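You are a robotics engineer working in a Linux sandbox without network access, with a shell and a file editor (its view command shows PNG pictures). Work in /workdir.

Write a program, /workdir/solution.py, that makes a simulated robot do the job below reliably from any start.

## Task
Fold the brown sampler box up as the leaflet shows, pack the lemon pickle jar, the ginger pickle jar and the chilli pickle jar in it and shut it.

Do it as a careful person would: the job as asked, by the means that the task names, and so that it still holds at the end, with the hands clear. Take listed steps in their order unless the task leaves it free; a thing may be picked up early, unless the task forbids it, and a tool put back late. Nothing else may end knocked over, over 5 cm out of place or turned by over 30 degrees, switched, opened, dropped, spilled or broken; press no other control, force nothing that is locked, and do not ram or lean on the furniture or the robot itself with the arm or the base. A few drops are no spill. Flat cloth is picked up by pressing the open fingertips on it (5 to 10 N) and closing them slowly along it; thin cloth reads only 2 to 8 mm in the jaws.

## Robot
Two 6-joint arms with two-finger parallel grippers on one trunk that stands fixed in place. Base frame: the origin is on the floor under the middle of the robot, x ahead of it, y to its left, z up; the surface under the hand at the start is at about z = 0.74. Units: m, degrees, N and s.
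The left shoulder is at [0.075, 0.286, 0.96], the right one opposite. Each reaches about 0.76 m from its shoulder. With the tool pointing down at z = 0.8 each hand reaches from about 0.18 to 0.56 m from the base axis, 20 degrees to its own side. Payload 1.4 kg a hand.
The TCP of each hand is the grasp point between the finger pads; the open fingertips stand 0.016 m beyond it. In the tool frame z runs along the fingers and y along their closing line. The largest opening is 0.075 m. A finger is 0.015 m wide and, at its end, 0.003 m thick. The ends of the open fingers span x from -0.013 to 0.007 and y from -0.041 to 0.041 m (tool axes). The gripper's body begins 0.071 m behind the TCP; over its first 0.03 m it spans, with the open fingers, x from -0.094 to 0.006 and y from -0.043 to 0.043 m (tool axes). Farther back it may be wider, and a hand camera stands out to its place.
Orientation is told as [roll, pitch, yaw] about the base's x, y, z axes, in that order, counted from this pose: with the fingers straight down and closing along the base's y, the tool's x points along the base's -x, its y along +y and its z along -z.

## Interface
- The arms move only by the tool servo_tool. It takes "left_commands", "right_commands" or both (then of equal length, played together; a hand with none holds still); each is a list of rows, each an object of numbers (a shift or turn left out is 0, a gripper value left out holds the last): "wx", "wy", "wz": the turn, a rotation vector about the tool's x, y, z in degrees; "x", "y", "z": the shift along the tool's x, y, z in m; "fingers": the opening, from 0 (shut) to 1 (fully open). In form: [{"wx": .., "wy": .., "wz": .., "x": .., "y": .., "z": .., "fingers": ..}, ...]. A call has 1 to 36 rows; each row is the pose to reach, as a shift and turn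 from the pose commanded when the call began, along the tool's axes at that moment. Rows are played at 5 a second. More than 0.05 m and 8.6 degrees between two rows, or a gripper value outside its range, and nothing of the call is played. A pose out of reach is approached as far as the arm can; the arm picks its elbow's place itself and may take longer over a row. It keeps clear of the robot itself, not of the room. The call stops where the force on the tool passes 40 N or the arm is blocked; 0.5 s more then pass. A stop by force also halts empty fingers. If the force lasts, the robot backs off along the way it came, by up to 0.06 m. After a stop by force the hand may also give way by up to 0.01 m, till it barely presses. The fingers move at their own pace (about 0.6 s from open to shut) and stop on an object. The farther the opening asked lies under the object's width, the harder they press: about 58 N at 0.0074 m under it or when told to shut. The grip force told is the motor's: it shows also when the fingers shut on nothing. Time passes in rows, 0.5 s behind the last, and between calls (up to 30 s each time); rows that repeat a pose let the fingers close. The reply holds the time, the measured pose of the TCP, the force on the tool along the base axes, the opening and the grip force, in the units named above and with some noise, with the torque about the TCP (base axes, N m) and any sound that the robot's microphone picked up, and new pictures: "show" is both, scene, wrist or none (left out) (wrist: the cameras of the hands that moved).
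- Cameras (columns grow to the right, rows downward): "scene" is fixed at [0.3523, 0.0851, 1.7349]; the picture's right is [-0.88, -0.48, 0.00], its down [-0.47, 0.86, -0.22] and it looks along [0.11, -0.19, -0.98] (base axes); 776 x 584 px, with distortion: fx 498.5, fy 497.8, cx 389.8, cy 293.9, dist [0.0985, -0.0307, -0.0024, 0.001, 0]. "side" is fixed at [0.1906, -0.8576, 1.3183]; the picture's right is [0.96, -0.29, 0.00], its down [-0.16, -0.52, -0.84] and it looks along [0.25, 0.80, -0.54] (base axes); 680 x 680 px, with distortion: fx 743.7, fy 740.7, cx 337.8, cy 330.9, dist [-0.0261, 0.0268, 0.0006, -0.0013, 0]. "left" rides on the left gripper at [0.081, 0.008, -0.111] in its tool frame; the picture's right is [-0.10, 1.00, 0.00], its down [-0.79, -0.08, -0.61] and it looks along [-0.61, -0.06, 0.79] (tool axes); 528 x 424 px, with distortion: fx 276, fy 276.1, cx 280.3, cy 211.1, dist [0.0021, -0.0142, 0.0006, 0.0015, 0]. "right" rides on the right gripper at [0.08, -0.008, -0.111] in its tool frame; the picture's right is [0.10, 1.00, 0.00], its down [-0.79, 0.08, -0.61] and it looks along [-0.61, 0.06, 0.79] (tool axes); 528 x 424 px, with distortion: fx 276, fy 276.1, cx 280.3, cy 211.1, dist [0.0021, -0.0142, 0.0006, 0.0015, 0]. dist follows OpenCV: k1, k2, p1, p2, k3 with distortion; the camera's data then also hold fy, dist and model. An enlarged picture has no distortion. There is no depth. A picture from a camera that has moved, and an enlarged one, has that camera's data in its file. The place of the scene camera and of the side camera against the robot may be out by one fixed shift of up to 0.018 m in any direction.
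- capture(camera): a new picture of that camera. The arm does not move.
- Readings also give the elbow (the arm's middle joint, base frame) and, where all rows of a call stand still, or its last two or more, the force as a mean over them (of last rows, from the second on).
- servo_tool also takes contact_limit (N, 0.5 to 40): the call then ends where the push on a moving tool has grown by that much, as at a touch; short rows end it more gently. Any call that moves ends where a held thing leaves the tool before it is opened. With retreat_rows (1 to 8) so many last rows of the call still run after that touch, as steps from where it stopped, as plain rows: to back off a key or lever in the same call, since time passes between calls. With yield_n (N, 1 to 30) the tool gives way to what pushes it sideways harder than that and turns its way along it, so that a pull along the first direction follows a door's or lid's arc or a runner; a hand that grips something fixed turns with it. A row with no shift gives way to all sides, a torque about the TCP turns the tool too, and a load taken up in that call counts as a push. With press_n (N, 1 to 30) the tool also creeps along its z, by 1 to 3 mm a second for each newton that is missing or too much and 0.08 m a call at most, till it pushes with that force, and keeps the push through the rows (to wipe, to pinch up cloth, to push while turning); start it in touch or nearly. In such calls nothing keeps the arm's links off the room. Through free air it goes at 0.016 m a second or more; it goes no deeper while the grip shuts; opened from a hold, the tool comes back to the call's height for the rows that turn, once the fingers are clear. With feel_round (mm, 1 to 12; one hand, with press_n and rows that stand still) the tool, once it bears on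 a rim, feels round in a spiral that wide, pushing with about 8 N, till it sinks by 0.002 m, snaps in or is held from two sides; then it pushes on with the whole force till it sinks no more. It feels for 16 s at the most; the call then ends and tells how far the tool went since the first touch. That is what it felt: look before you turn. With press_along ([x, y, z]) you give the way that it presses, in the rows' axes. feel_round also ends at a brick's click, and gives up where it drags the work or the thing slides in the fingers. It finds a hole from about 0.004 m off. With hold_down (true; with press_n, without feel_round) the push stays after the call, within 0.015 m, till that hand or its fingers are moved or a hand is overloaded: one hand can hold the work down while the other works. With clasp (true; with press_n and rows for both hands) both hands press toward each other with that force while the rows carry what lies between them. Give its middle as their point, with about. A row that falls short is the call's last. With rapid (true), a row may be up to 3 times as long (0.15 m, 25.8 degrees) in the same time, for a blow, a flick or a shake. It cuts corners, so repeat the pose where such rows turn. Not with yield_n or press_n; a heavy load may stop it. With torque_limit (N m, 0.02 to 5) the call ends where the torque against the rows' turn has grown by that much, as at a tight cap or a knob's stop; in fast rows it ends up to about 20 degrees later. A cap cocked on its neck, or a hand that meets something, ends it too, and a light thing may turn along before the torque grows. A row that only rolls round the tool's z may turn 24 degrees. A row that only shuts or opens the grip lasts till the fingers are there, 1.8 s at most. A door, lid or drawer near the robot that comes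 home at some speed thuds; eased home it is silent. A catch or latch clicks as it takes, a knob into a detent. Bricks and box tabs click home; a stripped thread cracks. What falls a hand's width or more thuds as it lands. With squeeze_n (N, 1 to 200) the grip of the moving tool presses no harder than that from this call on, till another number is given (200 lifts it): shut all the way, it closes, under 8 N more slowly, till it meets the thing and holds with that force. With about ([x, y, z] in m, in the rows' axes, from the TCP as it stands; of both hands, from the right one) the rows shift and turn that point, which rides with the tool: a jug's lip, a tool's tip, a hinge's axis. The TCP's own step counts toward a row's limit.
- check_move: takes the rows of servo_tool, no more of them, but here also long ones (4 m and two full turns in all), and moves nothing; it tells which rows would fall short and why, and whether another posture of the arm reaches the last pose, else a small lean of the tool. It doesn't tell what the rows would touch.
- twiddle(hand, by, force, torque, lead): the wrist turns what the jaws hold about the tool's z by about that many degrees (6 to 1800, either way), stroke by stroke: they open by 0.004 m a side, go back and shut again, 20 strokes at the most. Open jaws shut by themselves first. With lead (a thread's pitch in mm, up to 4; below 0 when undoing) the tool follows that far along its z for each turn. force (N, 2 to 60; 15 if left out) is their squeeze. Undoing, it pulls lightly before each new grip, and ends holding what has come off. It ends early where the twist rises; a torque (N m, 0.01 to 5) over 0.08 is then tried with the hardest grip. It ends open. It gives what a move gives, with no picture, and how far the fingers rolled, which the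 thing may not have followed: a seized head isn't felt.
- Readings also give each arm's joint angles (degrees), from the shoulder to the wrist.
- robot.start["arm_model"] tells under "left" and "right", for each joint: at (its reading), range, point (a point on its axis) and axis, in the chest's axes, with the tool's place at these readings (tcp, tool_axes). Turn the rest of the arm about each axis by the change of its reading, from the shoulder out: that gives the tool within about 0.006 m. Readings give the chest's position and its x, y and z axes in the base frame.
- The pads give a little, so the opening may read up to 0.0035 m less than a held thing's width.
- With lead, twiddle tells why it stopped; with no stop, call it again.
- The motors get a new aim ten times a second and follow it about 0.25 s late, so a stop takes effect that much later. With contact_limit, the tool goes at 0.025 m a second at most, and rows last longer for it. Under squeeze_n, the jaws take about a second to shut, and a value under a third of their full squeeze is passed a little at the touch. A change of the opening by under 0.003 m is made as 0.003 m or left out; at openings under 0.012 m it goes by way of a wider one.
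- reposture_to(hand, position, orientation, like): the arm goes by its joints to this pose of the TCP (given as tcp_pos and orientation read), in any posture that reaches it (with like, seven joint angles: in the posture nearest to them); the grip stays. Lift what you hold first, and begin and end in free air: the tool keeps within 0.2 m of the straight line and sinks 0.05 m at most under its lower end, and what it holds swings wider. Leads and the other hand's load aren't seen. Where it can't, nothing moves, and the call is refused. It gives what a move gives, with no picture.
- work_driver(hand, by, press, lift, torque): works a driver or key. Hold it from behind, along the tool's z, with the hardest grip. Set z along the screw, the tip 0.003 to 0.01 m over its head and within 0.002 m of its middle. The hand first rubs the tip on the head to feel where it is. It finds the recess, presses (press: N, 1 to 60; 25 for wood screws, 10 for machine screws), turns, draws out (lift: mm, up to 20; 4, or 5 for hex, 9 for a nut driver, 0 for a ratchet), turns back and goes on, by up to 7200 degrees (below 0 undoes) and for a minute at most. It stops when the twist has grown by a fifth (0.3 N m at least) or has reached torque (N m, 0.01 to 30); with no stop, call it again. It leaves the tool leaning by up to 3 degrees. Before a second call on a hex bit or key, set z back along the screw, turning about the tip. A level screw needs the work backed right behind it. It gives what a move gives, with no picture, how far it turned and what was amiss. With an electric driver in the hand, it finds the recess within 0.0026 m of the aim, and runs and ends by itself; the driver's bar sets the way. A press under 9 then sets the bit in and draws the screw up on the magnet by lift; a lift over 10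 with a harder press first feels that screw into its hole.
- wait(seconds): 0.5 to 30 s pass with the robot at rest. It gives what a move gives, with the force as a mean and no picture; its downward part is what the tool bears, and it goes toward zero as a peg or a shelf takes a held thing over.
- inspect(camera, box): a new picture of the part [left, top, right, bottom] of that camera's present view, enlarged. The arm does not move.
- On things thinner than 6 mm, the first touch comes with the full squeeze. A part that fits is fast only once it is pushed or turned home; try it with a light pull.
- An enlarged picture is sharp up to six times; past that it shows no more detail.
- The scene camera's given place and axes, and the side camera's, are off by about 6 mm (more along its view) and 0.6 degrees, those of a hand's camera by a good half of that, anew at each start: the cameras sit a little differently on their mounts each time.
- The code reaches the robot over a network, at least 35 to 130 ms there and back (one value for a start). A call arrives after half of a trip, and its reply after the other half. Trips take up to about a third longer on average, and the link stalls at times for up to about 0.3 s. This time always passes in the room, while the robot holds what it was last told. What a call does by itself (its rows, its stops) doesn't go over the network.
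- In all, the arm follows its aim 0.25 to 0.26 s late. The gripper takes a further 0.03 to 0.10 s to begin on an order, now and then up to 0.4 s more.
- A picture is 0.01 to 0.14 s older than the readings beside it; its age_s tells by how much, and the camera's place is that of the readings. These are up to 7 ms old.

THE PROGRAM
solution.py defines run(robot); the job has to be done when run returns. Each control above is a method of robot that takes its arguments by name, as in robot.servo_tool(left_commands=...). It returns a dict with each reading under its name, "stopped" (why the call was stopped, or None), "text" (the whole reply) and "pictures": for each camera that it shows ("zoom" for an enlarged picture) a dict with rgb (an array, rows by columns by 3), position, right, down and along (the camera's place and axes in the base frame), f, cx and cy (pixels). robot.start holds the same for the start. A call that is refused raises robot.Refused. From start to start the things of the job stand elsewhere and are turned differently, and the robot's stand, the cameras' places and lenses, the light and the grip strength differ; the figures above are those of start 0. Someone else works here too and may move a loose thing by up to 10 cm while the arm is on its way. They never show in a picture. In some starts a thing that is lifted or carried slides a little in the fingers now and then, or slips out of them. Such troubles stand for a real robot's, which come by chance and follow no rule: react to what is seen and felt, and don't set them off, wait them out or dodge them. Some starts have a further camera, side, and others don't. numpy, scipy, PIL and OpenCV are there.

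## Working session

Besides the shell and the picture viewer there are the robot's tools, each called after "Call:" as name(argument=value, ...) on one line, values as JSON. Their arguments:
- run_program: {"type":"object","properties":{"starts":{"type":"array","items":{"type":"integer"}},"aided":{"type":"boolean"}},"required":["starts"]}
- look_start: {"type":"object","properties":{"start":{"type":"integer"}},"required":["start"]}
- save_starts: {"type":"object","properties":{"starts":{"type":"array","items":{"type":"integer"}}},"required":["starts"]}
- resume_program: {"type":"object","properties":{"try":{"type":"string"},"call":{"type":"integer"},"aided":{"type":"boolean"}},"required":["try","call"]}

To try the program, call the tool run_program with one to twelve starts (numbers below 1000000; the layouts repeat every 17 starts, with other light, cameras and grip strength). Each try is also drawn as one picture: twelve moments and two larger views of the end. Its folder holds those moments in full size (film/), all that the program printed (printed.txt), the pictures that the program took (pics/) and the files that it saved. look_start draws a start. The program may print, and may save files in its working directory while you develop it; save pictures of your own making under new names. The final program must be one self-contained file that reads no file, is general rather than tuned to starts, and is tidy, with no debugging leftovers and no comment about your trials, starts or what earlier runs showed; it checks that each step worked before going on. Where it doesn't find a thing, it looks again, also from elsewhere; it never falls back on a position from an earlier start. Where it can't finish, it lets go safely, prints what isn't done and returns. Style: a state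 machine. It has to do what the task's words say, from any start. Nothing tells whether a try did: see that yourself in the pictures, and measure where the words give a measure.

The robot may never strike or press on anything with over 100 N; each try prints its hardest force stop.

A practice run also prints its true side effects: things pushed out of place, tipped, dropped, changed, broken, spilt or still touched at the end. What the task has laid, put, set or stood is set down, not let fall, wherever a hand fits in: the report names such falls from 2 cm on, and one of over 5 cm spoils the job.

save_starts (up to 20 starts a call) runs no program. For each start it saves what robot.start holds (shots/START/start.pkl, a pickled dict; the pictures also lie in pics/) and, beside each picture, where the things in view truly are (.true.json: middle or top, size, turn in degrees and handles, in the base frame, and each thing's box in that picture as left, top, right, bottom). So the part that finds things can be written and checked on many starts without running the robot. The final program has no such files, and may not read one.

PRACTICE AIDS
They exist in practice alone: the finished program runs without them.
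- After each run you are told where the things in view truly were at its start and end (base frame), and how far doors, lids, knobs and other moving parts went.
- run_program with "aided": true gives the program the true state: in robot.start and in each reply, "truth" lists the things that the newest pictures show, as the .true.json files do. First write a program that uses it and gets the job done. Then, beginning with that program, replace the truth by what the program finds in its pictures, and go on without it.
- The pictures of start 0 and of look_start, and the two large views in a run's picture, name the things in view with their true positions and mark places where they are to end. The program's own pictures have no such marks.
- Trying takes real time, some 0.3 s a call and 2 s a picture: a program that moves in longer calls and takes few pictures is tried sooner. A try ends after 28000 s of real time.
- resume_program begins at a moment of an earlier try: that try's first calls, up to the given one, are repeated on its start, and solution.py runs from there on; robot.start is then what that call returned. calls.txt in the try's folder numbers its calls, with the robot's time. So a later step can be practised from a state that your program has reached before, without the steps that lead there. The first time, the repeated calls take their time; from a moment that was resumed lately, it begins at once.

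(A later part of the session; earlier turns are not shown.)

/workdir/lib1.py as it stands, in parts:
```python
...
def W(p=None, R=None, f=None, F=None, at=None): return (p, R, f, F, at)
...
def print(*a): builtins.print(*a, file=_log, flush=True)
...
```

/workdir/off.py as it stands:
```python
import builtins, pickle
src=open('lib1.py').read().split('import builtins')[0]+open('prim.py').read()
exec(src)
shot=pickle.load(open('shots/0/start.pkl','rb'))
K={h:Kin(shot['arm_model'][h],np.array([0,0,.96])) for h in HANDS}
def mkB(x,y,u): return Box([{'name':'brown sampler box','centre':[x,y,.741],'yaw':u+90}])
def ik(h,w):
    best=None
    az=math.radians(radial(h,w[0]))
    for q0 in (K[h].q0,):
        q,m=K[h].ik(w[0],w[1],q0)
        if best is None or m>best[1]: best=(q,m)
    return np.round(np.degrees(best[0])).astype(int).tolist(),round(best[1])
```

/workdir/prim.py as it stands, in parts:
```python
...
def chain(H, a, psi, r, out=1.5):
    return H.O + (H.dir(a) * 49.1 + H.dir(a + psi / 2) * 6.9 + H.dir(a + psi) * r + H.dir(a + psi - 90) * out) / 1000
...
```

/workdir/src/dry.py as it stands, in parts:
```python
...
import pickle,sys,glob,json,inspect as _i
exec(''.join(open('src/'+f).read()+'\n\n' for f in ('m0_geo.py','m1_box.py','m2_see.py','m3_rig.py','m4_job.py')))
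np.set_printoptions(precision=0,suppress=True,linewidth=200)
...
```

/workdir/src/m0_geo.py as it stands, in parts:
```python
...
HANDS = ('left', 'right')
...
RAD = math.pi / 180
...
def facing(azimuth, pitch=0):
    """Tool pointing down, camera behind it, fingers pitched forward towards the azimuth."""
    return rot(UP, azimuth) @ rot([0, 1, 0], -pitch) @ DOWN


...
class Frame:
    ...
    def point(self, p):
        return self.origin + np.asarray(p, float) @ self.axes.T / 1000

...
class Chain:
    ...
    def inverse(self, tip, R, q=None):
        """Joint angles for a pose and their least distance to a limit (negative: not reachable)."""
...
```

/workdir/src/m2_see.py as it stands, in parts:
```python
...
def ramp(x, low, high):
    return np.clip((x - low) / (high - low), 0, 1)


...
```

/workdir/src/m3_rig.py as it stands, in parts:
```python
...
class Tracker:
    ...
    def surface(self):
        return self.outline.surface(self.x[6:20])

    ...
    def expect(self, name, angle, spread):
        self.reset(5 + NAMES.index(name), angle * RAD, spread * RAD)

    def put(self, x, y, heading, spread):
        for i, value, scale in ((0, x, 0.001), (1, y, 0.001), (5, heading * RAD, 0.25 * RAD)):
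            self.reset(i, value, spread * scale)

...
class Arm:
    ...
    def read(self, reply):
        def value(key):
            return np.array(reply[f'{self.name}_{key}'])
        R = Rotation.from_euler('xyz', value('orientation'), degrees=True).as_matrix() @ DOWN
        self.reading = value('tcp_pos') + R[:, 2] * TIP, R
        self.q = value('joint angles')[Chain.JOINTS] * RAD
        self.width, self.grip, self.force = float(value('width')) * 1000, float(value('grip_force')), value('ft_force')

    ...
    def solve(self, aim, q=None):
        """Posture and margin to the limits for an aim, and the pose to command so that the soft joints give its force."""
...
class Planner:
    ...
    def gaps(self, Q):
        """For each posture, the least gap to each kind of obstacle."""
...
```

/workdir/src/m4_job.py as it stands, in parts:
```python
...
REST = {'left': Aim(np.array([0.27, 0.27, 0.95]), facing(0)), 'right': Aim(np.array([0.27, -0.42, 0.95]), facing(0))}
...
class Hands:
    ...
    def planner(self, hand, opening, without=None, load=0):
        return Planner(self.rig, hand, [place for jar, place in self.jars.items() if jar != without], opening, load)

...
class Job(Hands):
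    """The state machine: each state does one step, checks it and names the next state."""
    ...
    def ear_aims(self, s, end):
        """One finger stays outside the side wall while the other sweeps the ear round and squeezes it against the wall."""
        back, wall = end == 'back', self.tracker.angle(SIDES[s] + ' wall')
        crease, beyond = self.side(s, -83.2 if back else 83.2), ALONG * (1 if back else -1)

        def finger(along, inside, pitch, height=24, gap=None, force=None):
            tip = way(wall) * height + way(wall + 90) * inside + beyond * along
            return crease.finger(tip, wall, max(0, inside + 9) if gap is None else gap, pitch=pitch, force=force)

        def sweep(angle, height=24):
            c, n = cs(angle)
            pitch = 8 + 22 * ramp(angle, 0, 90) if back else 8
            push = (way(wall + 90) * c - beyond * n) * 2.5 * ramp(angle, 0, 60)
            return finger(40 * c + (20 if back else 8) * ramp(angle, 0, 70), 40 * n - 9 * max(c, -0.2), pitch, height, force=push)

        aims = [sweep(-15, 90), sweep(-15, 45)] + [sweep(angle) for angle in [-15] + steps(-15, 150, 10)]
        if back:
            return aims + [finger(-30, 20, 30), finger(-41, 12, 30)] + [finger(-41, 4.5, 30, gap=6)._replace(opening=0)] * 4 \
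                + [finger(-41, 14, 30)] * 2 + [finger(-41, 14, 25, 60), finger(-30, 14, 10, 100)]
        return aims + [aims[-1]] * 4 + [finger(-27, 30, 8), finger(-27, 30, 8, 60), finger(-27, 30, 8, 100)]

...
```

```bash
cd /workdir; for f in e12 e15 e16 e17 e22 good_jars good_close; do echo "------ $f"; cat $f.py; done; cat show.sh; cat sheet.py
```

```text
------ e12
def main(robot):
    g=Rig(robot,0); B=g.B
    off(g,'left',B.P(200,0,100),yawR(-20,0))
    off(g,'right')
    h='right'; S=Hinge(B.P(-30,-81.5,1.5),B.D(0,-1),UP,B.D(-1,0)); pit=20; e=75
    g.go(h,[S.arc(e,40,r=90,pitch=pit),S.arc(e,40,r=20,pitch=pit),S.arc(e,0,r=20,pitch=pit),S.arc(e,0,r=20,pitch=pit)],say='pinch')
    p,R=g.cmd[h]; g.go(h,[W(p+UP*.028)],step=.01,say='lifted')
    H=Hinge(B.P(86.5,0,1.5),B.D(1,0),UP,B.D(0,1))
    g.go('left',[H.inner(B.P(230,0,50),45,0),H.inner(B.P(215,0,9),45,0),H.inner(B.P(175,0,7),45,0)],say='under'); g.look('left')
    g.go(h,[W(p+UP*.014),W(p,R),S.arc(88,0,r=20,pitch=pit),S.arc(88,0,r=20,pitch=pit,F=-UP*15)],step=.01,say='down'); g.look('left')
    def at(a,psi,e,w=0,r=33,f=None): return H.inner(chain(H,a,psi,r,3),e,w,f)
    g.go('left',[at(a,a*.25,45+a*.15) for a in steps(5,45)],say='45'); g.look('left')
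    g.go('left',[at(a,a*.25,45+a*.15) for a in steps(45,90)],say='90'); g.look('left')
    g.go('left',[at(90,s,60,min(65,(s-22)*1.2)) for s in steps(22,90)],say='psi90'); g.look('left'); g.look('side',(60,0,20))
    g.go('left',[at(90,90+45*k,60+25*k,65-28*k) for k in np.linspace(0,1,8)],say='psi135'); g.look('left'); g.tell('right')
    g.go('left',[at(90,135+40*k,85+5*k,37-24*k) for k in np.linspace(0,1,8)],say='psi175'); g.look('left')
    g.go('left',[W(f=0)]*3,say='shut'); g.look('left')
------ e15
def main(robot):
    g=Rig(robot,0); B=g.B
    flat=g.cmd['left']; sv=lambda n='': g.look('side',(-120,0,90),half=.22,name=n)
    g.go('left',tilt(g,'left',9),say='tilt')
    V=40
    F=Hinge(B.P(-86.5,V,1.5),B.D(-1,0),UP,B.D(0,1))
    def at(a,r,e,M=0): return tipW(F.O+F.dir(a)*r/1000+F.dir(a-90)*.003,F.R(e),F=F.dir(min(a,70)+110)*M if M else None)
    def T(u,z,e=45): return tipW(B.P(u,V*min(1,(u+400)/250),z),F.R(e))
    g.go('right',[up(g,'right'),T(-360,110,70),T(-360,40,50),T(-355,8,50),T(-318,8,50)],say='under'); g.look('right')
    g.go('right',[T(-310,60),T(-280,110),T(-230,150),T(-170,155),T(-110,145),T(-60,125,50),T(-50,120,50)],say='lid'); sv()
    g.go('right',[T(-120,110,40),T(-165,70,35),T(-160,30,35),T(-145,12,35),T(-116,10,35)],say='low'); sv(); g.look('right')
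    def L(a): return W(*flat,F=-UP*4-F.dir(min(a,70)+110)*7,at=B.P(-100,V,25))
    g.go(left=[W(*flat),L(20),L(20)],right=[at(14,33,35,3),at(18,33,35,7),at(20,33,35,7)],say='flat'); sv()
    A=steps(20,55); g.go(left=[L(a) for a in A],right=[at(a,33,35,7) for a in A],say='55'); sv()
    A=steps(55,110)+[110]*2; g.go(left=[L(a) for a in A],right=[at(a,35,35,7) for a in A],say='110'); sv()
    g.go(left=[W(*flat)],right=[at(a,36,35) for a in steps(110,45)]+[T(-150,40,35),T(-200,70,40),T(-260,140,60)],say='back'); sv()
    carry(g,'left',(.42,-.02),62,lift=.001); sv(); B=g.B
    for s in (1,-1):
        g.look('scene'); bk,ld=g.ang['back wall'],g.ang['lid']; print(bk,ld)
        way=[wingW(B,bk,ld,s,a,0,0) for a in steps(0,125)]; print('margin',margin(g,'right',way))
        w0=wingW(B,bk,ld,s,0,0,50,out=60)
        g.go('right',[up(g,'right',max(1.0,w0[0][2])),W(w0[0]+UP*.03,w0[1],.05),w0,wingW(B,bk,ld,s,0,0,50)],say='by'); sv()
        g.go('right',[W(f=0)]*2,say='pinch'); g.look('right')
        g.go('right',way,say='bent'); sv()
        g.go('right',[wingW(B,bk,ld,s,a,0,0) for a in steps(125,70)]+[wingW(B,bk,ld,s,70,0,25)]*2+[wingW(B,bk,ld,s,70,0,25,out=60)],say='off'); sv()
------ e16
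def main(robot):
    g=Rig(robot,0); B=g.B; h='right'
    sv=lambda n='': g.look('side',(-120,0,90),half=.22,name=n)
    def pose(b): bk=44-.15*(97-b); return bk,b-bk
    for s in (1,-1):
        def w(b,a,f,out=0,kap=0): return wingW(B,*pose(b),s,a,kap,f,out=out)
        b0=97 if s==1 else 90
        def ws(b,f,out): 
            x=w(b,0,f,out); R=w(70,0,f)[1]; return tipW(x[0]+x[1][:,2]*TIP,R,f/1000)
        g.go(h,fly(g,h,up(g,h,.98),ws(b0-4,60,65))+[ws(b0-4,60,0)],say='by'); sv()
        g.go(h,[ws(b,60-(b0-b)*1.5,0) for b in steps(b0-4,70,5)]+[w(70,0,0)]*2,say='pinch'); g.look(h)
        g.go(h,[w(70,a,0) for a in steps(0,125)],say='bent'); sv()
        g.go(h,[w(70,a,0) for a in steps(125,70)]+[w(70,70,16)]*2+[w(70,70,25,60)],say='off'); sv()
    g.go(h,fly(g,h,tipW(B.P(-220,0,250),yawR(0,20))))
    carry(g,'left',(.40,-.04),78,lift=.001); sv(); B=g.B
    b0=g.ang['lid']+g.ang['back wall']; print(b0)
    def fl(b,e,f,out=0,pitch=25): return flapW(B,*pose(b),e-b,pitch,f,out=out)
    g.go(h,fly(g,h,fl(b0,b0-15,60,45))+[fl(b0,b0-15,60)],say='by'); sv()
    g.go(h,[fl(70,70,10),fl(70,70,0),fl(70,70,0)],say='pinch'); g.look(h)
    path=list(zip(np.linspace(70,28,12),np.linspace(70,160,12)))
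    g.go(h,[fl(b,e,0) for b,e in path],say='bent'); sv()
    g.go(h,[fl(b,e,0) for b,e in zip(np.linspace(28,45,6),np.linspace(160,120,6))]+[fl(45,120,20)]*2+[fl(45,120,30,60)],say='off'); sv()
------ e17
def main(robot):
    g=Rig(robot,0); B=g.B; h='right'
    sv=lambda n='': g.look('side',(-120,0,90),half=.22,name=n)
    sv(); g.look('scene',(-100,0,50),half=.2); print(g.ang)
    bk,ld=31,39
    def w(a,f,out=0,s=-1): return wingW(B,bk,ld,s,a,0,f,out=out)
    g.go(h,fly(g,h,w(0,50,65))+[w(0,50)],say='by'); g.look(h)
    g.go(h,[w(0,0)]*2,say='pinch')
    if g.width(h)<.001: g.look(h); sv(); return
    g.go(h,[w(a,0) for a in steps(0,140)],say='bent'); sv()
    g.go(h,[w(a,0) for a in steps(140,75)]+[w(75,16)]*2+[w(75,25,60)],say='off'); sv()
    g.go(h,fly(g,h,tipW(B.P(-220,0,250),yawR(0,20))))
    carry(g,'left',(.40,-.04),78,lift=.001); sv(); B=g.B
    def pose(b): bk=31-.3*(70-b); return bk,b-bk
    def fl(b,e,f,out=0,pitch=25): return flapW(B,*pose(b),e-b,pitch,f,out=out)
    g.go(h,fly(g,h,fl(68,68,60,45))+[fl(68,68,60)],say='by'); sv()
    g.go(h,[fl(68,68,10),fl(68,68,0),fl(68,68,0)],say='pinch'); g.look(h)
    if g.width(h)<.001: return
    path=list(zip(np.linspace(68,22,12),np.linspace(68,165,12)))
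    g.go(h,[fl(b,e,0) for b,e in path],say='bent'); sv()
    g.go(h,[fl(b,e,0) for b,e in zip(np.linspace(22,45,6),np.linspace(165,120,6))]+[fl(45,120,20)]*2+[fl(45,120,30,60)],say='off'); sv()
------ e22
def main(robot):
    g=Rig(robot,0); B=g.B; h='right'
    sv=lambda n='': g.look('side',(-120,0,90),half=.18,name=n)
    s=1; sv(); bk,ld=lidpose(g); B=g.B
    def S(v,ni,no,F=0,**k):
        w=wingS(B,bk,ld,s,v,ni,no,**{'sl':118,**k}); return W(*w[:3],F=-B.D(0,s)*F if F else None)
    g.go(h,[S(112,33,-20,sl=215),S(112,33,-20)],say='by'); g.look(h)
    g.go(h,[S(90,33,-20,1),S(78,33,-16,3),S(66,30,-12,3.5),S(56,26,-8,3.5)],step=.01,say='sweep'); g.look(h)
    g.go(h,[S(50,19,-5,3),S(46,11,-3,2)]+[S(46,4.5,-1.5,f=0)]*3,say='shut'); g.look(h)
    g.go(h,[S(55,15,-10),S(80,30,-15),S(100,30,-15),S(100,30,-15,sl=225)],say='off')
    g.go(h,[tipW(B.P(-200,100,255),g.cmd[h][1])]); g.go(h,fly(g,h,tipW(B.P(-230,0,255),yawR(0,20)))); sv(); B=g.B
    H=Hinge(B.P(86.5,0,1.5),B.D(1,0),UP,B.D(0,1))
    def at(z,f): return tipW(B.P(83,20,z),H.R(90,10),f/1000)
    g.go('left',[W(g.meas('left')[0]+UP*.07,g.meas('left')[1]),at(75,40),at(18,40),at(18,0),at(18,0),at(18,0)],say='roll')
    carry(g,'left',(.40,-.04),78,lift=.001); sv(); B=g.B; bk,ld=lidpose(g); b0=bk+ld
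    def pose(b): k=bk-.3*(b0-b); return k,b-k
    def fl(b,e,f,out=0,pitch=25): return flapW(B,*pose(b),e-b,pitch,f,out=out)
    g.go(h,fly(g,h,fl(b0,b0-8,75,45))+[fl(b0,b0-8,75)],say='by')
    g.go(h,[fl(b0,b0-8,10),fl(68,68,0),fl(68,68,0)],say='pinch')
    if g.width(h)<.001: sv(); return
    path=list(zip(np.linspace(68,22,12),np.linspace(68,160,12)))
    g.go(h,[fl(b,e,0) for b,e in path],say='bent')
    g.go(h,[fl(b,e,0) for b,e in zip(np.linspace(22,45,6),np.linspace(160,120,6))]+[fl(45,120,20)]*2+[fl(45,120,30,60)],say='off'); sv()
    H=Hinge(B.P(86.5,0,1.5),B.D(1,0),UP,B.D(0,1))
    def Lt(u,z,e=50,F=None,v=0): return tipW(B.P(u,v,z),H.R(e),0,F)
    p,R=g.cmd['left']
    g.go('left',[W(f=.03)]*2+[W(p+UP*.06,R,.03),Lt(120,70,70),Lt(110,42)],say='stop'); sv(); B=g.B; H=Hinge(B.P(86.5,0,1.5),B.D(1,0),UP,B.D(0,1))
    g.go('left',[Lt(91,42)])
    w0=cornerW(B,28,30,d=7,push=-25); R=w0[1]
    g.go(h,[tipW(B.P(-260,30,235),g.cmd[h][1])]); g.go(h,fly(g,h,tipW(B.P(-290,0,200),R))+[tipW(B.P(-290,0,60),R,.07),w0],say='behind'); sv()
------ good_jars
def main(robot):
    g=Rig(robot,0); B=g.B; h='right'
    sv=lambda n='': g.look('side',(-120,0,90),half=.18,name=n)
    tv=lambda n='': g.look('scene',(0,0,50),half=.12,name=n)
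    s=1; bk,ld=32,57; B=Box([{'name':'brown sampler box','centre':[.420,-.029,.741],'yaw':156}])
    def S(v,ni,no,F=0,**k):
        w=wingS(B,bk,ld,s,v,ni,no,**{'sl':118,**k}); return W(*w[:3],F=-B.D(0,s)*F if F else None)
    g.go(h,[S(46,13,-3)]*2+[S(38,13,-3,2)]+[S(38,4.5,-1.5,f=0)]*6,say='shut'); g.look(h)
    g.go(h,[S(58,15,-10),S(80,30,-15),S(100,30,-15),S(100,30,-15,sl=225)],say='off')
    g.go(h,[tipW(B.P(-200,100,255),g.cmd[h][1])]); g.go(h,fly(g,h,tipW(B.P(-230,0,255),yawR(0,20)))); sv(); B=g.B
    def at(z,f): return tipW(B.P(83,20,z),Hinge(B.P(86.5,0,1.5),B.D(1,0),UP,B.D(0,1)).R(90,10),f/1000)
    g.go('left',[W(g.meas('left')[0]+UP*.07,g.meas('left')[1]),at(75,40),at(18,40),at(18,0),at(18,0),at(18,0)])
    carry(g,'left',(.40,-.04),78,lift=.001); sv(); B=g.B; bk,ld=lidpose(g); b0=bk+ld
    def pose(b): k=bk-.3*(b0-b); return k,b-k
    def fl(b,e,f,out=0,pitch=25): return flapW(B,*pose(b),e-b,pitch,f,out=out)
    g.go(h,fly(g,h,fl(b0,b0-8,75,45))+[fl(b0,b0-8,75)])
    g.go(h,[fl(b0,b0-8,10),fl(68,68,0),fl(68,68,0)],say='pinch')
    if g.width(h)<.001: sv(); return
    g.go(h,[fl(b,e,0) for b,e in zip(np.linspace(68,22,12),np.linspace(68,160,12))])
    g.go(h,[fl(b,e,0) for b,e in zip(np.linspace(22,45,6),np.linspace(160,120,6))]+[fl(45,120,20)]*2+[fl(45,120,30,60)]); sv()
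    def Lt(u,z,e=50,F=None,v=0): return tipW(B.P(u,v,z),Hinge(B.P(86.5,0,1.5),B.D(1,0),UP,B.D(0,1)).R(e),0,F)
    p,R=g.cmd['left']
    g.go('left',[W(f=.03)]*2+[W(p+UP*.06,R,.03),Lt(160,120,60)]); B=refresh(g); g.go('left',fly(g,'left',W([.45,.22,.9],yawR(-10))))
    g.go(h,[tipW(B.P(-260,30,235),g.cmd[h][1])]); g.go(h,fly(g,h,W([.5,-.25,.98],yawR(0,15))))
    packjar(g,h,(.641,-.131),30,(-35,-33))
    g.go(h,[W([.5,-.15,.97],yawR(0,20)),W([.42,-.33,1.0],yawR(0,15))])
    packjar(g,'left',(.616,.123),25,(-35,33))
    packjar(g,'left',(.521,.19),10,(32,0))
    g.go('left',fly(g,'left',Lt(160,120,60))+[Lt(120,48)]); tv(); B=g.B
    V=0; F=Hinge(B.P(-86.5,V,1.5),B.D(-1,0),UP,B.D(0,1))
    def lo(tip,e,w,Fo=None):
        R=F.R(e); return W(tip+F.dir(e+90)*w/2000-R[:,2]*TIP,R,w/1000,Fo,tip)
    def T(u,z,e=16,w=75,M=0): return lo(B.P(u,V,z),e,w,B.D(1,0,-.3)*M if M else None)
    g.go('left',[Lt(87,44)])
    g.go(h,fly(g,h,T(-345,200,75),T(-335,60,45))+[T(-280,20,35),T(-220,12,24),T(-190,11,18),T(-160,11),T(-122,11),T(-119,19),T(-116,27)],say='low'); tv()
    for U in ([(-112,31,2),(-108,33,3),(-104,34,4)],[(-100,34,5),(-96,34,6),(-92,34,7),(-88,34,7),(-88,34,7)]):
        g.go(left=[Lt(87,44,F=-B.D(1,0)*m) for u,z,m in U],right=[T(u,z,M=m) for u,z,m in U],say=str(U[-1][0])); tv()
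    g.go(h,[T(-88,34,x,75,6) for x in steps(16,36,5)],say='36'); tv()
------ good_close
def main(robot):
    g=Rig(robot,0); B=g.B; h='right'
    tv=lambda n='': g.look('scene',(0,0,50),half=.12,name=n)
    def Lt(u,z,e=50,F=None,v=0): return tipW(B.P(u,v,z),Hinge(B.P(86.5,0,1.5),B.D(1,0),UP,B.D(0,1)).R(e),0,F)
    V=0; F=Hinge(B.P(-86.5,V,1.5),B.D(-1,0),UP,B.D(0,1))
    def lo(tip,e,w,Fo=None):
        R=F.R(e); return W(tip+F.dir(e+90)*w/2000-R[:,2]*TIP,R,w/1000,Fo,tip)
    def T(u,z,e=16,w=75,M=0): return lo(B.P(u,V,z),e,w,B.D(1,0,-.3)*M if M else None)
    g.go(h,[T(-88,34,x,75,6) for x in steps(36,56,5)],say='56'); tv()
    g.go('left',[Lt(92,44),Lt(100,44),Lt(125,44)],say='free'); tv('free'); B=g.B
    th=180-g.ang['back wall']-g.ang['lid']; a=g.ang['lid flap']
    if th>32: return
    def fl(th,a,out=0,M=0,r=25,e=40):
        c,s=cs(th); E=np.array([-86.5+163*c,50.4+163*s]); c,s=cs(th-a); p=E+np.array([c,s])*r+np.array([-s,c])*(1.5+out)
        return Lt(p[0],p[1],e,-B.D(1,0,.15)*M if M else None)
    g.go('left',[Lt(130,60),Lt(125,100,40),fl(th,a,15),fl(th,a,2)],say='by'); g.look('left')
    g.go('left',[fl(th,x,0,4*(x-a)/35) for x in steps(a,108,8)],say='in'); g.look('left')
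    g.go('left',[fl(x,108-(th-x)*.25,0,4) for x in steps(th,12,4)],say='down'); g.look('left')
    g.go(h,[T(-88,34,x,75,6) for x in steps(56,68,4)],say='68'); tv()
    g.go('left',[Lt(100,66,40),Lt(105,110,60),Lt(62,110,70)],say='off'); g.look('left')
    g.go('left',[Lt(62,z,70) for z in (90,80,70,62,56,53)]+[Lt(62,53,70,-UP*8)]*2,say='press'); g.look('left')
    g.go(left=[Lt(62,80,70),Lt(130,130,70)],right=[T(-100,45,66),T(-140,80,60)]); tv(); robot.wait(seconds=25); tv(); g.look('side',(0,0,40))
#!/bin/bash
# show.sh prefix cols width
cd /workdir; d=${4:-$(ls -d runs/* | tail -1)}; rm -f v/a.png; ls $d/${1:-a}*.png >/dev/null 2>&1 && python3 sheet.py v/a.png ${2:-4} ${3:-480} $d/${1:-a}*.png; cat $d/log.txt
import sys, cv2, numpy as np
def sheet(files, out, cols=3, w=None):
    ims=[cv2.imread(f) for f in files]
    if w: ims=[cv2.resize(i,(w,int(i.shape[0]*w/i.shape[1])),interpolation=cv2.INTER_AREA) for i in ims]
    H=max(i.shape[0] for i in ims); W=max(i.shape[1] for i in ims)
    rows=(len(ims)+cols-1)//cols
    S=np.zeros((rows*H,cols*W,3),np.uint8)
    for k,(i,f) in enumerate(zip(ims,files)):
        r,c=divmod(k,cols); S[r*H:r*H+i.shape[0],c*W:c*W+i.shape[1]]=i
        cv2.putText(S,f[-28:],(c*W+3,r*H+14),0,0.45,(0,255,255),1)
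    cv2.imwrite(out,S)
if __name__=='__main__':
    sheet(sys.argv[4:],sys.argv[1],int(sys.argv[2]),int(sys.argv[3]) or None)
```

View /workdir/start0/pics/000_scene.png

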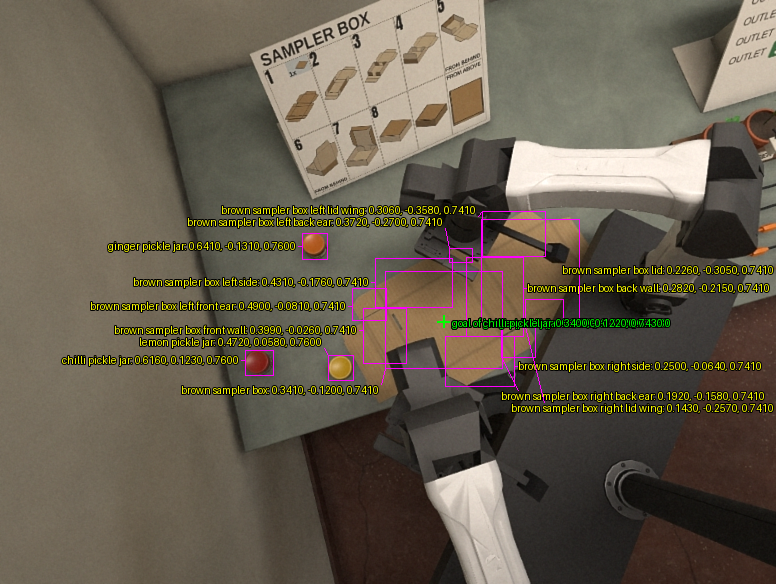

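```bash
cd /workdir; time python3 src/dry.py 0 | uniq -c | cut -c1-220; python3 - <<'E'
import pickle,glob,json,numpy as np
s=pickle.load(open('shots/0/start.pkl','rb'))
for h in ('left','right'):
    m=s['arm_model'][h]; print(h,m['range']); print(np.round(m['point'],3).tolist()); print(np.round(m['axis'],2).tolist(), m['at'])
for i in range(17):
    T={}
    for f in glob.glob(f'shots/{i}/pics/*.true.json'):
        d=json.load(open(f))
        for t in (d if isinstance(d,list) else d['things']): T[t['name']]=t
    b=T['brown sampler box']; print(i,np.round(b['centre'][:2],2),round(b['yaw']-90),[ (n[:1],np.round(T[n]['centre'][:2],2).tolist()) for n in T if 'jar' in n and 'goal' not in n], [n for n in T if 'jar' not in n and 'box' not in n])
E
```

```text
      1 10  claw:181 r m38  {'leaflet': 10}
      1 32  ears:213 r m19  {'chest': -20}
      1   REQ a pose is out of reach approach
      1   REQ a pose is out of reach move
      1 33  ears:212 r m-99 [ 25.  80.   6.  88.  75. -29.] {}
     15   REQ a pose is out of reach move
      1 34  ears:213 r m-99 [ 24.  81.   6.  88.  74. -28.] {}
     21   REQ a pose is out of reach move
      1 37  ears:208 r m-99 [ 26.  75.   1.  97.  63. -22.] {'leaflet': -7}
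      7   REQ a pose is out of reach move
      1 38  ears:208 r m-99 [ 18. 122.   1. 149.  90.  -0.] {'leaflet': -67}
      2   REQ a pose is out of reach move
      1 41  ears:219 r m-99 [ 18. 137.   1. 144.  90.  -0.] {'leaflet': -65}
     33   REQ a pose is out of reach move
      1 43  roll_front:261 r m-99 [ 18. 131.   1. 147.  90.  -0.] {'leaflet': -57}
      1 44  roll_front:261 r m-99 [ -2.  47.   1.  95.  81. -18.] {'leaflet': 0}
      1   REQ a pose is out of reach move
      1 45  roll_front:263 r m-99 [ 14. 107.   1. 135.  67. -37.] {'leaflet': -25}
      3   REQ a pose is out of reach move
      1 46  roll_front:264 r m-99 [ 14. 112.   1. 134.  67. -36.] {'leaflet': -25}
      8   REQ a pose is out of reach move
      1 47  roll_front:265 r m-99 [ 14. 112.   1. 134.  67. -36.] {'leaflet': -50}
      1 48  roll_front:267 l m5 [12. 18. 89. 83. 65. -6.] {'wall': -14}
      1   REQ a pose is out of reach move
      1 49  roll_front:269 r m-99 [ 11. 114.   1. 142.  66. -41.] {'leaflet': -46}
      1 50  roll_front:270 l m30  {'wall': -21}
      4   REQ a pose is out of reach move
      1 51  roll_front:271 r m-99 [ 11. 113.   1. 143.  66. -41.] {'leaflet': -65}
      4   REQ a pose is out of reach move
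      1 55  roll_front:279 r m-99 [ 15. 123.   1. 140.  74. -39.] {'leaflet': -50}
     17   REQ a pose is out of reach move
      1 59  lock_front:294 r m-99 [ 15. 103.   1. 145.  76. -38.] {}
      1 60  lock_front:294 r m-99 [ 21.  57.   1. 103. 106. -23.] {'arm': -1}
      6   REQ a pose is out of reach move
      1 61  lock_front:296 r m-99 [ 31.  97.   1. 118.  85. -24.] {'arm': -9}
      3   REQ a pose is out of reach move
      1 62  lock_front:298 r m-99 [ 31. 108.   1. 114.  84. -25.] {'arm': -7}
      2   REQ a pose is out of reach move
      1 63  lock_front:301 r m-99 [ 31. 106.   1. 115.  84. -25.] {'arm': -9}
     18   REQ a pose is out of reach move
      1 64  back_wall:311 r m-99 [ 31.  91.   1. 117.  85. -24.] {'leaflet': -118, 'arm': 11}
     11   REQ a pose is out of reach move
      1 67  back_wall:321 l m-99 [ 68.  86.   3. 129. 170.  42.] {'chest': -23}
      1 68  back_wall:321 l m-99 [ 34. 106.   1. 128. 100.  -6.] {}
     37   REQ a pose is out of reach move
      1 69  back_wall:323 l m-99 [ 32. 110.   1. 127.  94.  -5.] {'chest': -20}
      1 70  back_wall:323 l m-99 [ 36. 111.   1. 127.  90.   1.] {}
      8   REQ a pose is out of reach move
      1 71  back_wall:327 l m-99 [ 36. 110.   1. 127.  90.   1.] {}
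      1 calls 71
left [[-148.0, 173.0], [-88.0, 118.0], [0.0, 0.0], [2.0, 175.0], [-88.0, 88.0], [2.0, 178.0], [-118.0, 118.0]]
[[0.06, 0.3, -0.041], [0.075, 0.286, 0.0], [0.075, 0.286, 0.0], [0.124, 0.241, 0.255], [0.308, 0.07, 0.284], [0.337, 0.044, 0.21], [0.308, 0.07, 0.174]]
[[0.0, 0.0, -1.0], [0.68, 0.73, 0.0], [0.0, 0.0, 0.0], [0.68, 0.73, 0.0], [0.68, 0.73, 0.0], [0.73, -0.68, 0.0], [-0.0, -0.0, 1.0]] [42.82, 14.72, 0.0, 82.61, 82.66, 90.18, 42.67]
right [[-148.0, 173.0], [-88.0, 118.0], [0.0, 0.0], [2.0, 175.0], [-88.0, 88.0], [2.0, 178.0], [-118.0, 118.0]]
[[0.06, -0.3, -0.041], [0.079, -0.294, 0.0], [0.079, -0.294, 0.0], [0.141, -0.276, 0.256], [0.381, -0.205, 0.232], [0.42, -0.194, 0.158], [0.382, -0.205, 0.123]]
[[0.0, 0.0, 1.0], [-0.28, 0.96, 0.0], [0.0, 0.0, 0.0], [-0.28, 0.96, 0.0], [-0.28, 0.96, 0.0], [-0.96, -0.28, -0.0], [0.0, 0.01, -1.0]] [16.48, 14.05, 0.0, 95.15, 70.6, 89.75, 16.35]
0 [ 0.34 -0.12] 58 [('l', [0.47, 0.06]), ('g', [0.64, -0.13]), ('c', [0.62, 0.12])] []
1 [ 0.38 -0.11] 41 [('l', [0.38, 0.13]), ('g', [0.57, 0.03]), ('c', [0.47, 0.09])] []
2 [ 0.34 -0.08] 68 [('l', [0.55, 0.02]), ('g', [0.54, 0.15]), ('c', [0.6, -0.06])] []
3 [ 0.43 -0.12] 70 [('l', [0.72, 0.0]), ('g', [0.62, 0.08]), ('c', [0.59, 0.18])] []
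4 [ 0.34 -0.21] 55 [('l', [0.62, 0.1]), ('g', [0.46, 0.04]), ('c', [0.55, -0.01])] []
5 [ 0.31 -0.09] 46 [('l', [0.47, 0.19]), ('g', [0.61, 0.07]), ('c', [0.71, 0.01])] []
6 [ 0.31 -0.19] 51 [('l', [0.67, -0.01]), ('g', [0.49, 0.09]), ('c', [0.54, -0.09])] []
7 [ 0.4  -0.06] 16 [('l', [0.62, -0.01]), ('g', [0.46, 0.16]), ('c', [0.56, 0.11])] []
8 [ 0.32 -0.12] 52 [('l', [0.52, 0.08]), ('g', [0.63, 0.02]), ('c', [0.66, -0.08])] []
9 [ 0.34 -0.14] 71 [('l', [0.5, 0.15]), ('g', [0.61, -0.01]), ('c', [0.57, 0.21])] []
10 [0.44 0.02] 50 [('l', [0.64, 0.21]), ('g', [0.68, 0.13]), ('c', [0.75, -0.0])] []
11 [ 0.41 -0.08] 50 [('l', [0.55, 0.08]), ('g', [0.5, 0.16]), ('c', [0.63, 0.18])] []
12 [ 0.33 -0.13] 35 [('l', [0.68, 0.04]), ('g', [0.53, 0.03]), ('c', [0.49, 0.12])] []
13 [ 0.5  -0.16] 65 [('l', [0.58, 0.06]), ('g', [0.44, 0.18]), ('c', [0.69, -0.0])] []
14 [ 0.38 -0.14] 30 [('l', [0.68, 0.05]), ('g', [0.64, -0.03]), ('c', [0.52, 0.06])] []
15 [ 0.34 -0.19] 51 [('l', [0.42, 0.05]), ('g', [0.6, -0.05]), ('c', [0.48, 0.12])] []
16 [ 0.34 -0.04] 52 [('l', [0.45, 0.16]), ('g', [0.55, 0.14]), ('c', [0.66, 0.14])] []
real	0m18.356s
user	0m18.024s
sys	0m0.676s
```

```bash
cd /workdir; cat srch.py | head -70; cat e14.py; ls -d runs/* | tail -8; cat runs/073*/calls.txt | tail -3
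```

```text
exec(open('/workdir/off.py').read())
def wing(B,s,beta,sl=120):
    ax=B.D(-math.cos(math.radians(beta)),0,math.sin(math.radians(beta)))   # along lid, outward
    n=B.D(math.sin(math.radians(beta)),0,math.cos(math.radians(beta)))
    O=B.P(-118,s*77,39)+ax*sl/1000
    return O,B.D(0,s),n,ax
def sweep(h,ways):
    best=-99
    q=K[h].q0; m=99; qs=[]
    for w in ways:
        q,mm=K[h].ik(w[0],w[1],q); m=min(m,mm); qs.append(q)
        if m<-30: break
    return m,np.degrees(np.array(qs))
if __name__=='__main__':
  for (x,y,u) in ((.34,-.075,90),(.39,-.05,75),(.42,-.02,60),(.40,.0,90)):
    B=mkB(x,y,u)
    for beta in (30,60,90):
      out=[]
      for s in (1,-1):
        O,o,n,ax=wing(B,s,beta); res=[]
        for h in HANDS:
          for cam in (1,-1):
            for kap in (0,20,45,70,90,110):
                if cam==-1 and kap<45: continue
                ways=[]
                for a in np.arange(0,141,14):
                    d=o*math.cos(math.radians(a))+n*math.sin(math.radians(a))
                    z=-(ax*math.cos(math.radians(kap))+d*math.sin(math.radians(kap))); xx=cam*(ax*math.sin(math.radians(kap))-d*math.cos(math.radians(kap)))
                    ways.append(tipW(O+d*.018,frame(z,xx)))
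                m,_=sweep(h,ways); res.append((round(m),h[0],cam,kap))
        res.sort(reverse=True); out.append(res[:3])
      print(x,y,u,beta,'near',out[0],'far',out[1])
def main(robot):
    g=Rig(robot,0); B=g.B
    g.cmd['left']=g.meas('left')
    carry(g,'left',(.34,-.075),90,lift=.001); g.look('left'); B=g.B
    H=Hinge(B.P(86.5,0,1.5),B.D(1,0),UP,B.D(0,1))
    def at(v,z,f,p=0,u=83): return tipW(B.P(u,v,z),H.R(90,p),f/1000)
    g.go('left',[at(45,18,12,-20)]*2+[at(45,16,9,-24)],say='loose'); g.look('left')
    for p,z in ((28,14),(31,12),(32,9),(32,5),(32,1),(32,-3),(32,-7),(32,-11),(32,-15)):
        g.go('left',[at(45,z+2,9,-p+1),at(45,z,9,-p)],say='press'); g.look('left')
        if g.force('left')[2]>30 or g.ang['wall top']>86: break
    g.look('side',(60,0,20),half=.1)
    g.go('left',[at(45,20,9,-26),at(45,20,25,-26),at(45,20,25,-26)],say='ease'); g.look('left'); g.look('side',(60,0,20),half=.1)
runs/070_start0
runs/071_start0
runs/072_start0
runs/073_start0
runs/074_start12
runs/074_start2
runs/074_start3
runs/074_start9
354 622.7 s wait
355 623.1 s inspect
356 623.3 s inspect
```

```bash
cd /workdir; cat > off2.py <<'E'
import pickle,sys,glob,json
exec(''.join(open('/workdir/src/'+f).read()+'\n\n' for f in ('m0_geo.py','m1_box.py','m2_see.py','m3_rig.py','m4_job.py')))
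np.set_printoptions(precision=0,suppress=True,linewidth=200)
class Fake:
    def __init__(s,i): s.start=pickle.load(open(f'/workdir/shots/{i}/start.pkl','rb'))
job=Job(Fake(0)); tr=job.tracker
def park(h,aim=None):
    a=job.arms[h]; aim=aim or REST[h]; a.q=a.solve(aim)[0]; a.reading=a.command=(aim.tip,aim.R)
    if aim.opening is not None: a.width=aim.opening
def mk(place,**ang):
    tr.put(*place,1)
    for k,v in ang.items(): tr.expect(k.replace('_',' '),v,1)
def chk(h,aims,show=False):
    a=job.arms[h]; q=None; Q=[]; M=[]; W=[]; w=0
    for aim in aims:
        if aim.tip is None: continue
        q,m,(t,R)=a.solve(aim,q); w=w if aim.opening is None else aim.opening
        q,m=a.chain.inverse(t,R,q); Q.append(q); M.append(min(m,q[2]/RAD-8)); W.append(w)
    P=job.planner(h,max(W)); G={k:round(g.min()*1000) for k,g in P.gaps(np.array(Q)).items()}
    if show:
        for q,m,w in zip(Q,M,W): print('  ',np.degrees(q),round(m),{k:round(g[0]*1000) for k,g in job.planner(h,w).gaps(q[None]).items() if g[0]<.025})
    k=int(np.argmin(M))
    return round(M[k]),G,np.degrees(Q[k])
def brief(r): return 'm%d '%r[0]+(str(r[2]) if r[0]<6 else '')+' '.join('%s%d'%(k[:2],v) for k,v in r[1].items() if v<15 and k not in('card','table'))
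for h in HANDS: park(h)
E
cat > t13.py <<'E'
exec(open('off2.py').read())
for place in [(.385,-.075,54),(.37,-.09,54),(.39,-.09,45),(.40,-.06,45),(.385,-.1,65),(.38,-.11,75)]:
    mk(place,near_wall=76,far_wall=76); print(place)
    for s in (-1,1):
        for end in ('back','front'):
            print('  ',s,end,[h[0]+' '+brief(chk(h,job.ear_aims(s,end))) for h in HANDS])
E
python3 t13.py
```

```text
(0.385, -0.075, 54)
   -1 back ['l m-99 [ 54.  72.  29.  85.  93. 109.]', 'r m26 ']
   -1 front ['l m-99 [33. 71. 29. 86. 98. 88.]', 'r m-99 [ 24.  84.   1.  91.  74. -28.]']
   1 back ['l m-15 [ 72.  54.  73.  64. 123. 133.]ch-20', 'r m19 ch-20']
   1 front ['l m22 ', 'r m20 ar-9']
(0.37, -0.09, 54)
   -1 back ['l m-99 [ 56.  72.  29.  85.  92. 111.]', 'r m28 ']
   -1 front ['l m-99 [35. 71. 29. 86. 98. 90.]', 'r m-99 [ 23.  81.   6.  90.  74. -29.]']
   1 back ['l m-17 [ 74.  57.  67.  68. 123. 135.]ch-20', 'r m14 ch-20']
   1 front ['l m18 ', 'r m27 ar5']
(0.39, -0.09, 45)
   -1 back ['l m-99 [ 57.  72.  29.  84.  94. 103.]', 'r m31 ']
   -1 front ['l m-99 [ 37.  72.  29.  83. 100.  82.]', 'r m-99 [ 19.  83.   2.  90.  74. -24.]']
   1 back ['l m-3 [ 71.  49.  82.  53. 124. 121.]ch-20', 'r m22 ch-20']
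   1 front ['l m33 ', 'r m10 ']
(0.4, -0.06, 45)
   -1 back ['l m-99 [ 55.  72.  29.  86.  95. 100.]', 'r m30 ']
   -1 front ['l m-99 [ 34.  72.  29.  83. 100.  79.]', 'r m-99 [ 22.  84.   1.  89.  74. -21.]']
   1 back ['l m0 [ 69.  44.  92.  46. 125. 118.]ch-20', 'r m29 ch-20']
   1 front ['l m37 ', 'r m-99 [ 55.  69.  30.  73. 105.   8.]ar9']
(0.385, -0.1, 65)
   -1 back ['l m-99 [ 52.  72.  29.  84.  90. 118.]', 'r m18 le-1']
   -1 front ['l m-99 [33. 71. 29. 88. 96. 98.]', 'r m-99 [ 26.  82.   4.  92.  74. -38.]']
   1 back ['l m-99 [ 72.  91.   1. 107. 120. 145.]ch-43', 'r m12 ch-5']
   1 front ['l m3 [ 50.  22. 108.  41. 103. 115.]', 'r m37 ']
(0.38, -0.11, 75)
   -1 back ['l m-99 [ 51.  72.  29.  83.  88. 126.]', 'r m12 le-12']
   -1 front ['l m-99 [ 31.  71.  29.  90.  93. 107.]', 'r m-99 [ 29.  80.   8.  92.  75. -45.]']
   1 back ['l m-99 [ 72.  82.  17.  87. 111. 151.]', 'r m11 ']
   1 front ['l m-13 [ 56.  24. 104.  46. 105. 131.]', 'r m46 ']
```

```bash
cd /workdir; python3 - <<'E'
import re
s=open('src/m4_job.py').read()
s=s.replace("pitch = 8 + 22 * ramp(angle, 0, 90) if back else 8","pitch = 8 + 22 * ramp(angle, 0, 90) if back else 16 - 8 * ramp(angle, 60, 130)")
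s=s.replace("aims = [sweep(-15, 90), sweep(-15, 45)]","aims = [sweep(-15, 75), sweep(-15, 45)]")
s=s.replace("finger(-27, 30, 8, 60), finger(-27, 30, 8, 100)]","finger(-27, 30, 12, 50), finger(-27, 30, 16, 75)]")
s=s.replace("finger(-30, 14, 10, 100)]","finger(-30, 14, 15, 80)]")
open('src/m4_job.py','w').write(s)
E
cat > t13.py <<'E'
exec(open('off2.py').read())
park('left',Aim(np.array([.2,.45,1.]),facing(0))); park('right',Aim(np.array([.2,-.55,1.]),facing(0)))
def blank_room():
    X=tr.box.point(tr.surface()); x,y=X[:,0],X[:,1]
    return round(min(np.maximum(.70-(x-y),(x+y-.6)).min(),(.76-x-y).min())*707)
for hd in (45,55,65,75):
  for sm in (.24,.28,.32,.36,.40):
    for df in (.40,.44,.48):
      place=((sm+df)/2,(sm-df)/2,hd); mk(place,near_wall=76,far_wall=76)
      if blank_room()<5: continue
      out=''
      for s,end,h in ((-1,'back','right'),(1,'back','right'),(-1,'front','right'),(1,'front','right'),(1,'front','left')):
        A=job.ear_aims(s,end); r=chk(h,A[:3]+A[6::4]+A[-1:]); g=min((v,k) for k,v in r[1].items() if k not in('card','table','arm'))
        out+=' | %3d %4d%s'%(r[0],min(g[0],30),g[1][0] if g[0]<30 else ' ')
      print('%.3f %.3f %d room%3d'%(*place,blank_room()),out)
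E
time python3 t13.py
```

```text
0.320 -0.080 45 room 95  |  28   30  |  19  -36c |  34   30  |  41   30  |  21   26c
0.340 -0.100 45 room 67  |  33   30  |  16  -36c |  29   30  |  43   30  |  22   30 
0.360 -0.120 45 room 39  |  38   30  |  14  -23c |  24   30  |  46   30  |  22   30 
0.340 -0.060 45 room 95  |  33   30  |  25  -36c |  27   30  |  35   30  |  26   30 
0.360 -0.080 45 room 67  |  37   30  |  22  -23c |  20   30  |  38   30  |  27   30 
0.380 -0.100 45 room 39  |  38   30  |  20  -20c | -99   30  |  40   30  |  27   30 
0.360 -0.040 45 room 95  |  38   30  |  31  -23c | -99   30  |  26   30  |  32   30 
0.380 -0.060 45 room 67  |  40   30  |  28  -20c | -99   30  |  30   30  |  31   30 
0.400 -0.080 45 room 39  |  36   30  |  27  -20c | -99   30  |  33   30  |  31   30 
0.380 -0.020 45 room 90  |  41   30  |  37  -20c | -99   30  | -99   16c |  37   30 
0.400 -0.040 45 room 67  |  38   30  |  35  -20c | -99   30  | -99   30  |  36   30 
0.420 -0.060 45 room 39  |  34   30  |  33   -9c | -99   30  |  12   30  |  35   30 
0.400 0.000 45 room 62  |  38   30  |  44  -20c | -99   30  | -99   30  |  41   30 
0.420 -0.020 45 room 62  |  35   30  |  42   -9c | -99   30  | -99   30  |  40   30 
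0.440 -0.040 45 room 39  |  32   30  |  40   10c | -99   30  | -99   30  |  39   30 
0.320 -0.080 55 room 49  |  37   30  |  12  -36c |  26   30  |  47   24c |   6   21c
0.340 -0.100 55 room 21  |  36   30  |  10  -36c |  20   30  |  50   30  |   7   30 
0.340 -0.060 55 room 49  |  38   30  |  18  -36c |  11   30  |  43   30  |  12   30 
0.360 -0.080 55 room 21  |  35   30  |  16  -20c | -99   30  |  46   30  |  12   30 
0.360 -0.040 55 room 49  |  36   30  |  24  -20c | -99   30  |  37   30  |  17   30 
0.380 -0.060 55 room 21  |  33   30  |  22  -20c | -99   30  |  40   30  |  17   30 
0.380 -0.020 55 room 49  |  33   30  |  30  -20c | -99   30  |  29   30  |  22   30 
0.400 -0.040 55 room 21  |  30   30  |  29  -13c | -99   30  |  33   30  |  22   30 
0.400 0.000 55 room 49  |  30   30  |  37  -13c | -99   30  | -99   30  |  28   30 
0.420 -0.020 55 room 21  |  27   30  |  35    5c | -99   30  | -99   30  |  27   30 
0.320 -0.080 65 room  9  |  33   30  |   7  -36c |  17   30  |  53   22c |  -9   20c
0.340 -0.060 65 room  9  |  31   30  |  13  -31c | -99   30  |  50   30  |  -4   30 
0.360 -0.040 65 room  9  |  28   30  |  19  -20c | -99   30  |  46   30  |   2   30 
0.380 -0.020 65 room  9  |  25   30  |  25  -10c | -99   30  |  40   30  |   7   30 
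0.400 0.000 65 room  9  |  21   30  |  32    7c | -99   30  |  32   30  |  13   30 
real	0m6.131s
user	0m6.367s
sys	0m0.060s
```

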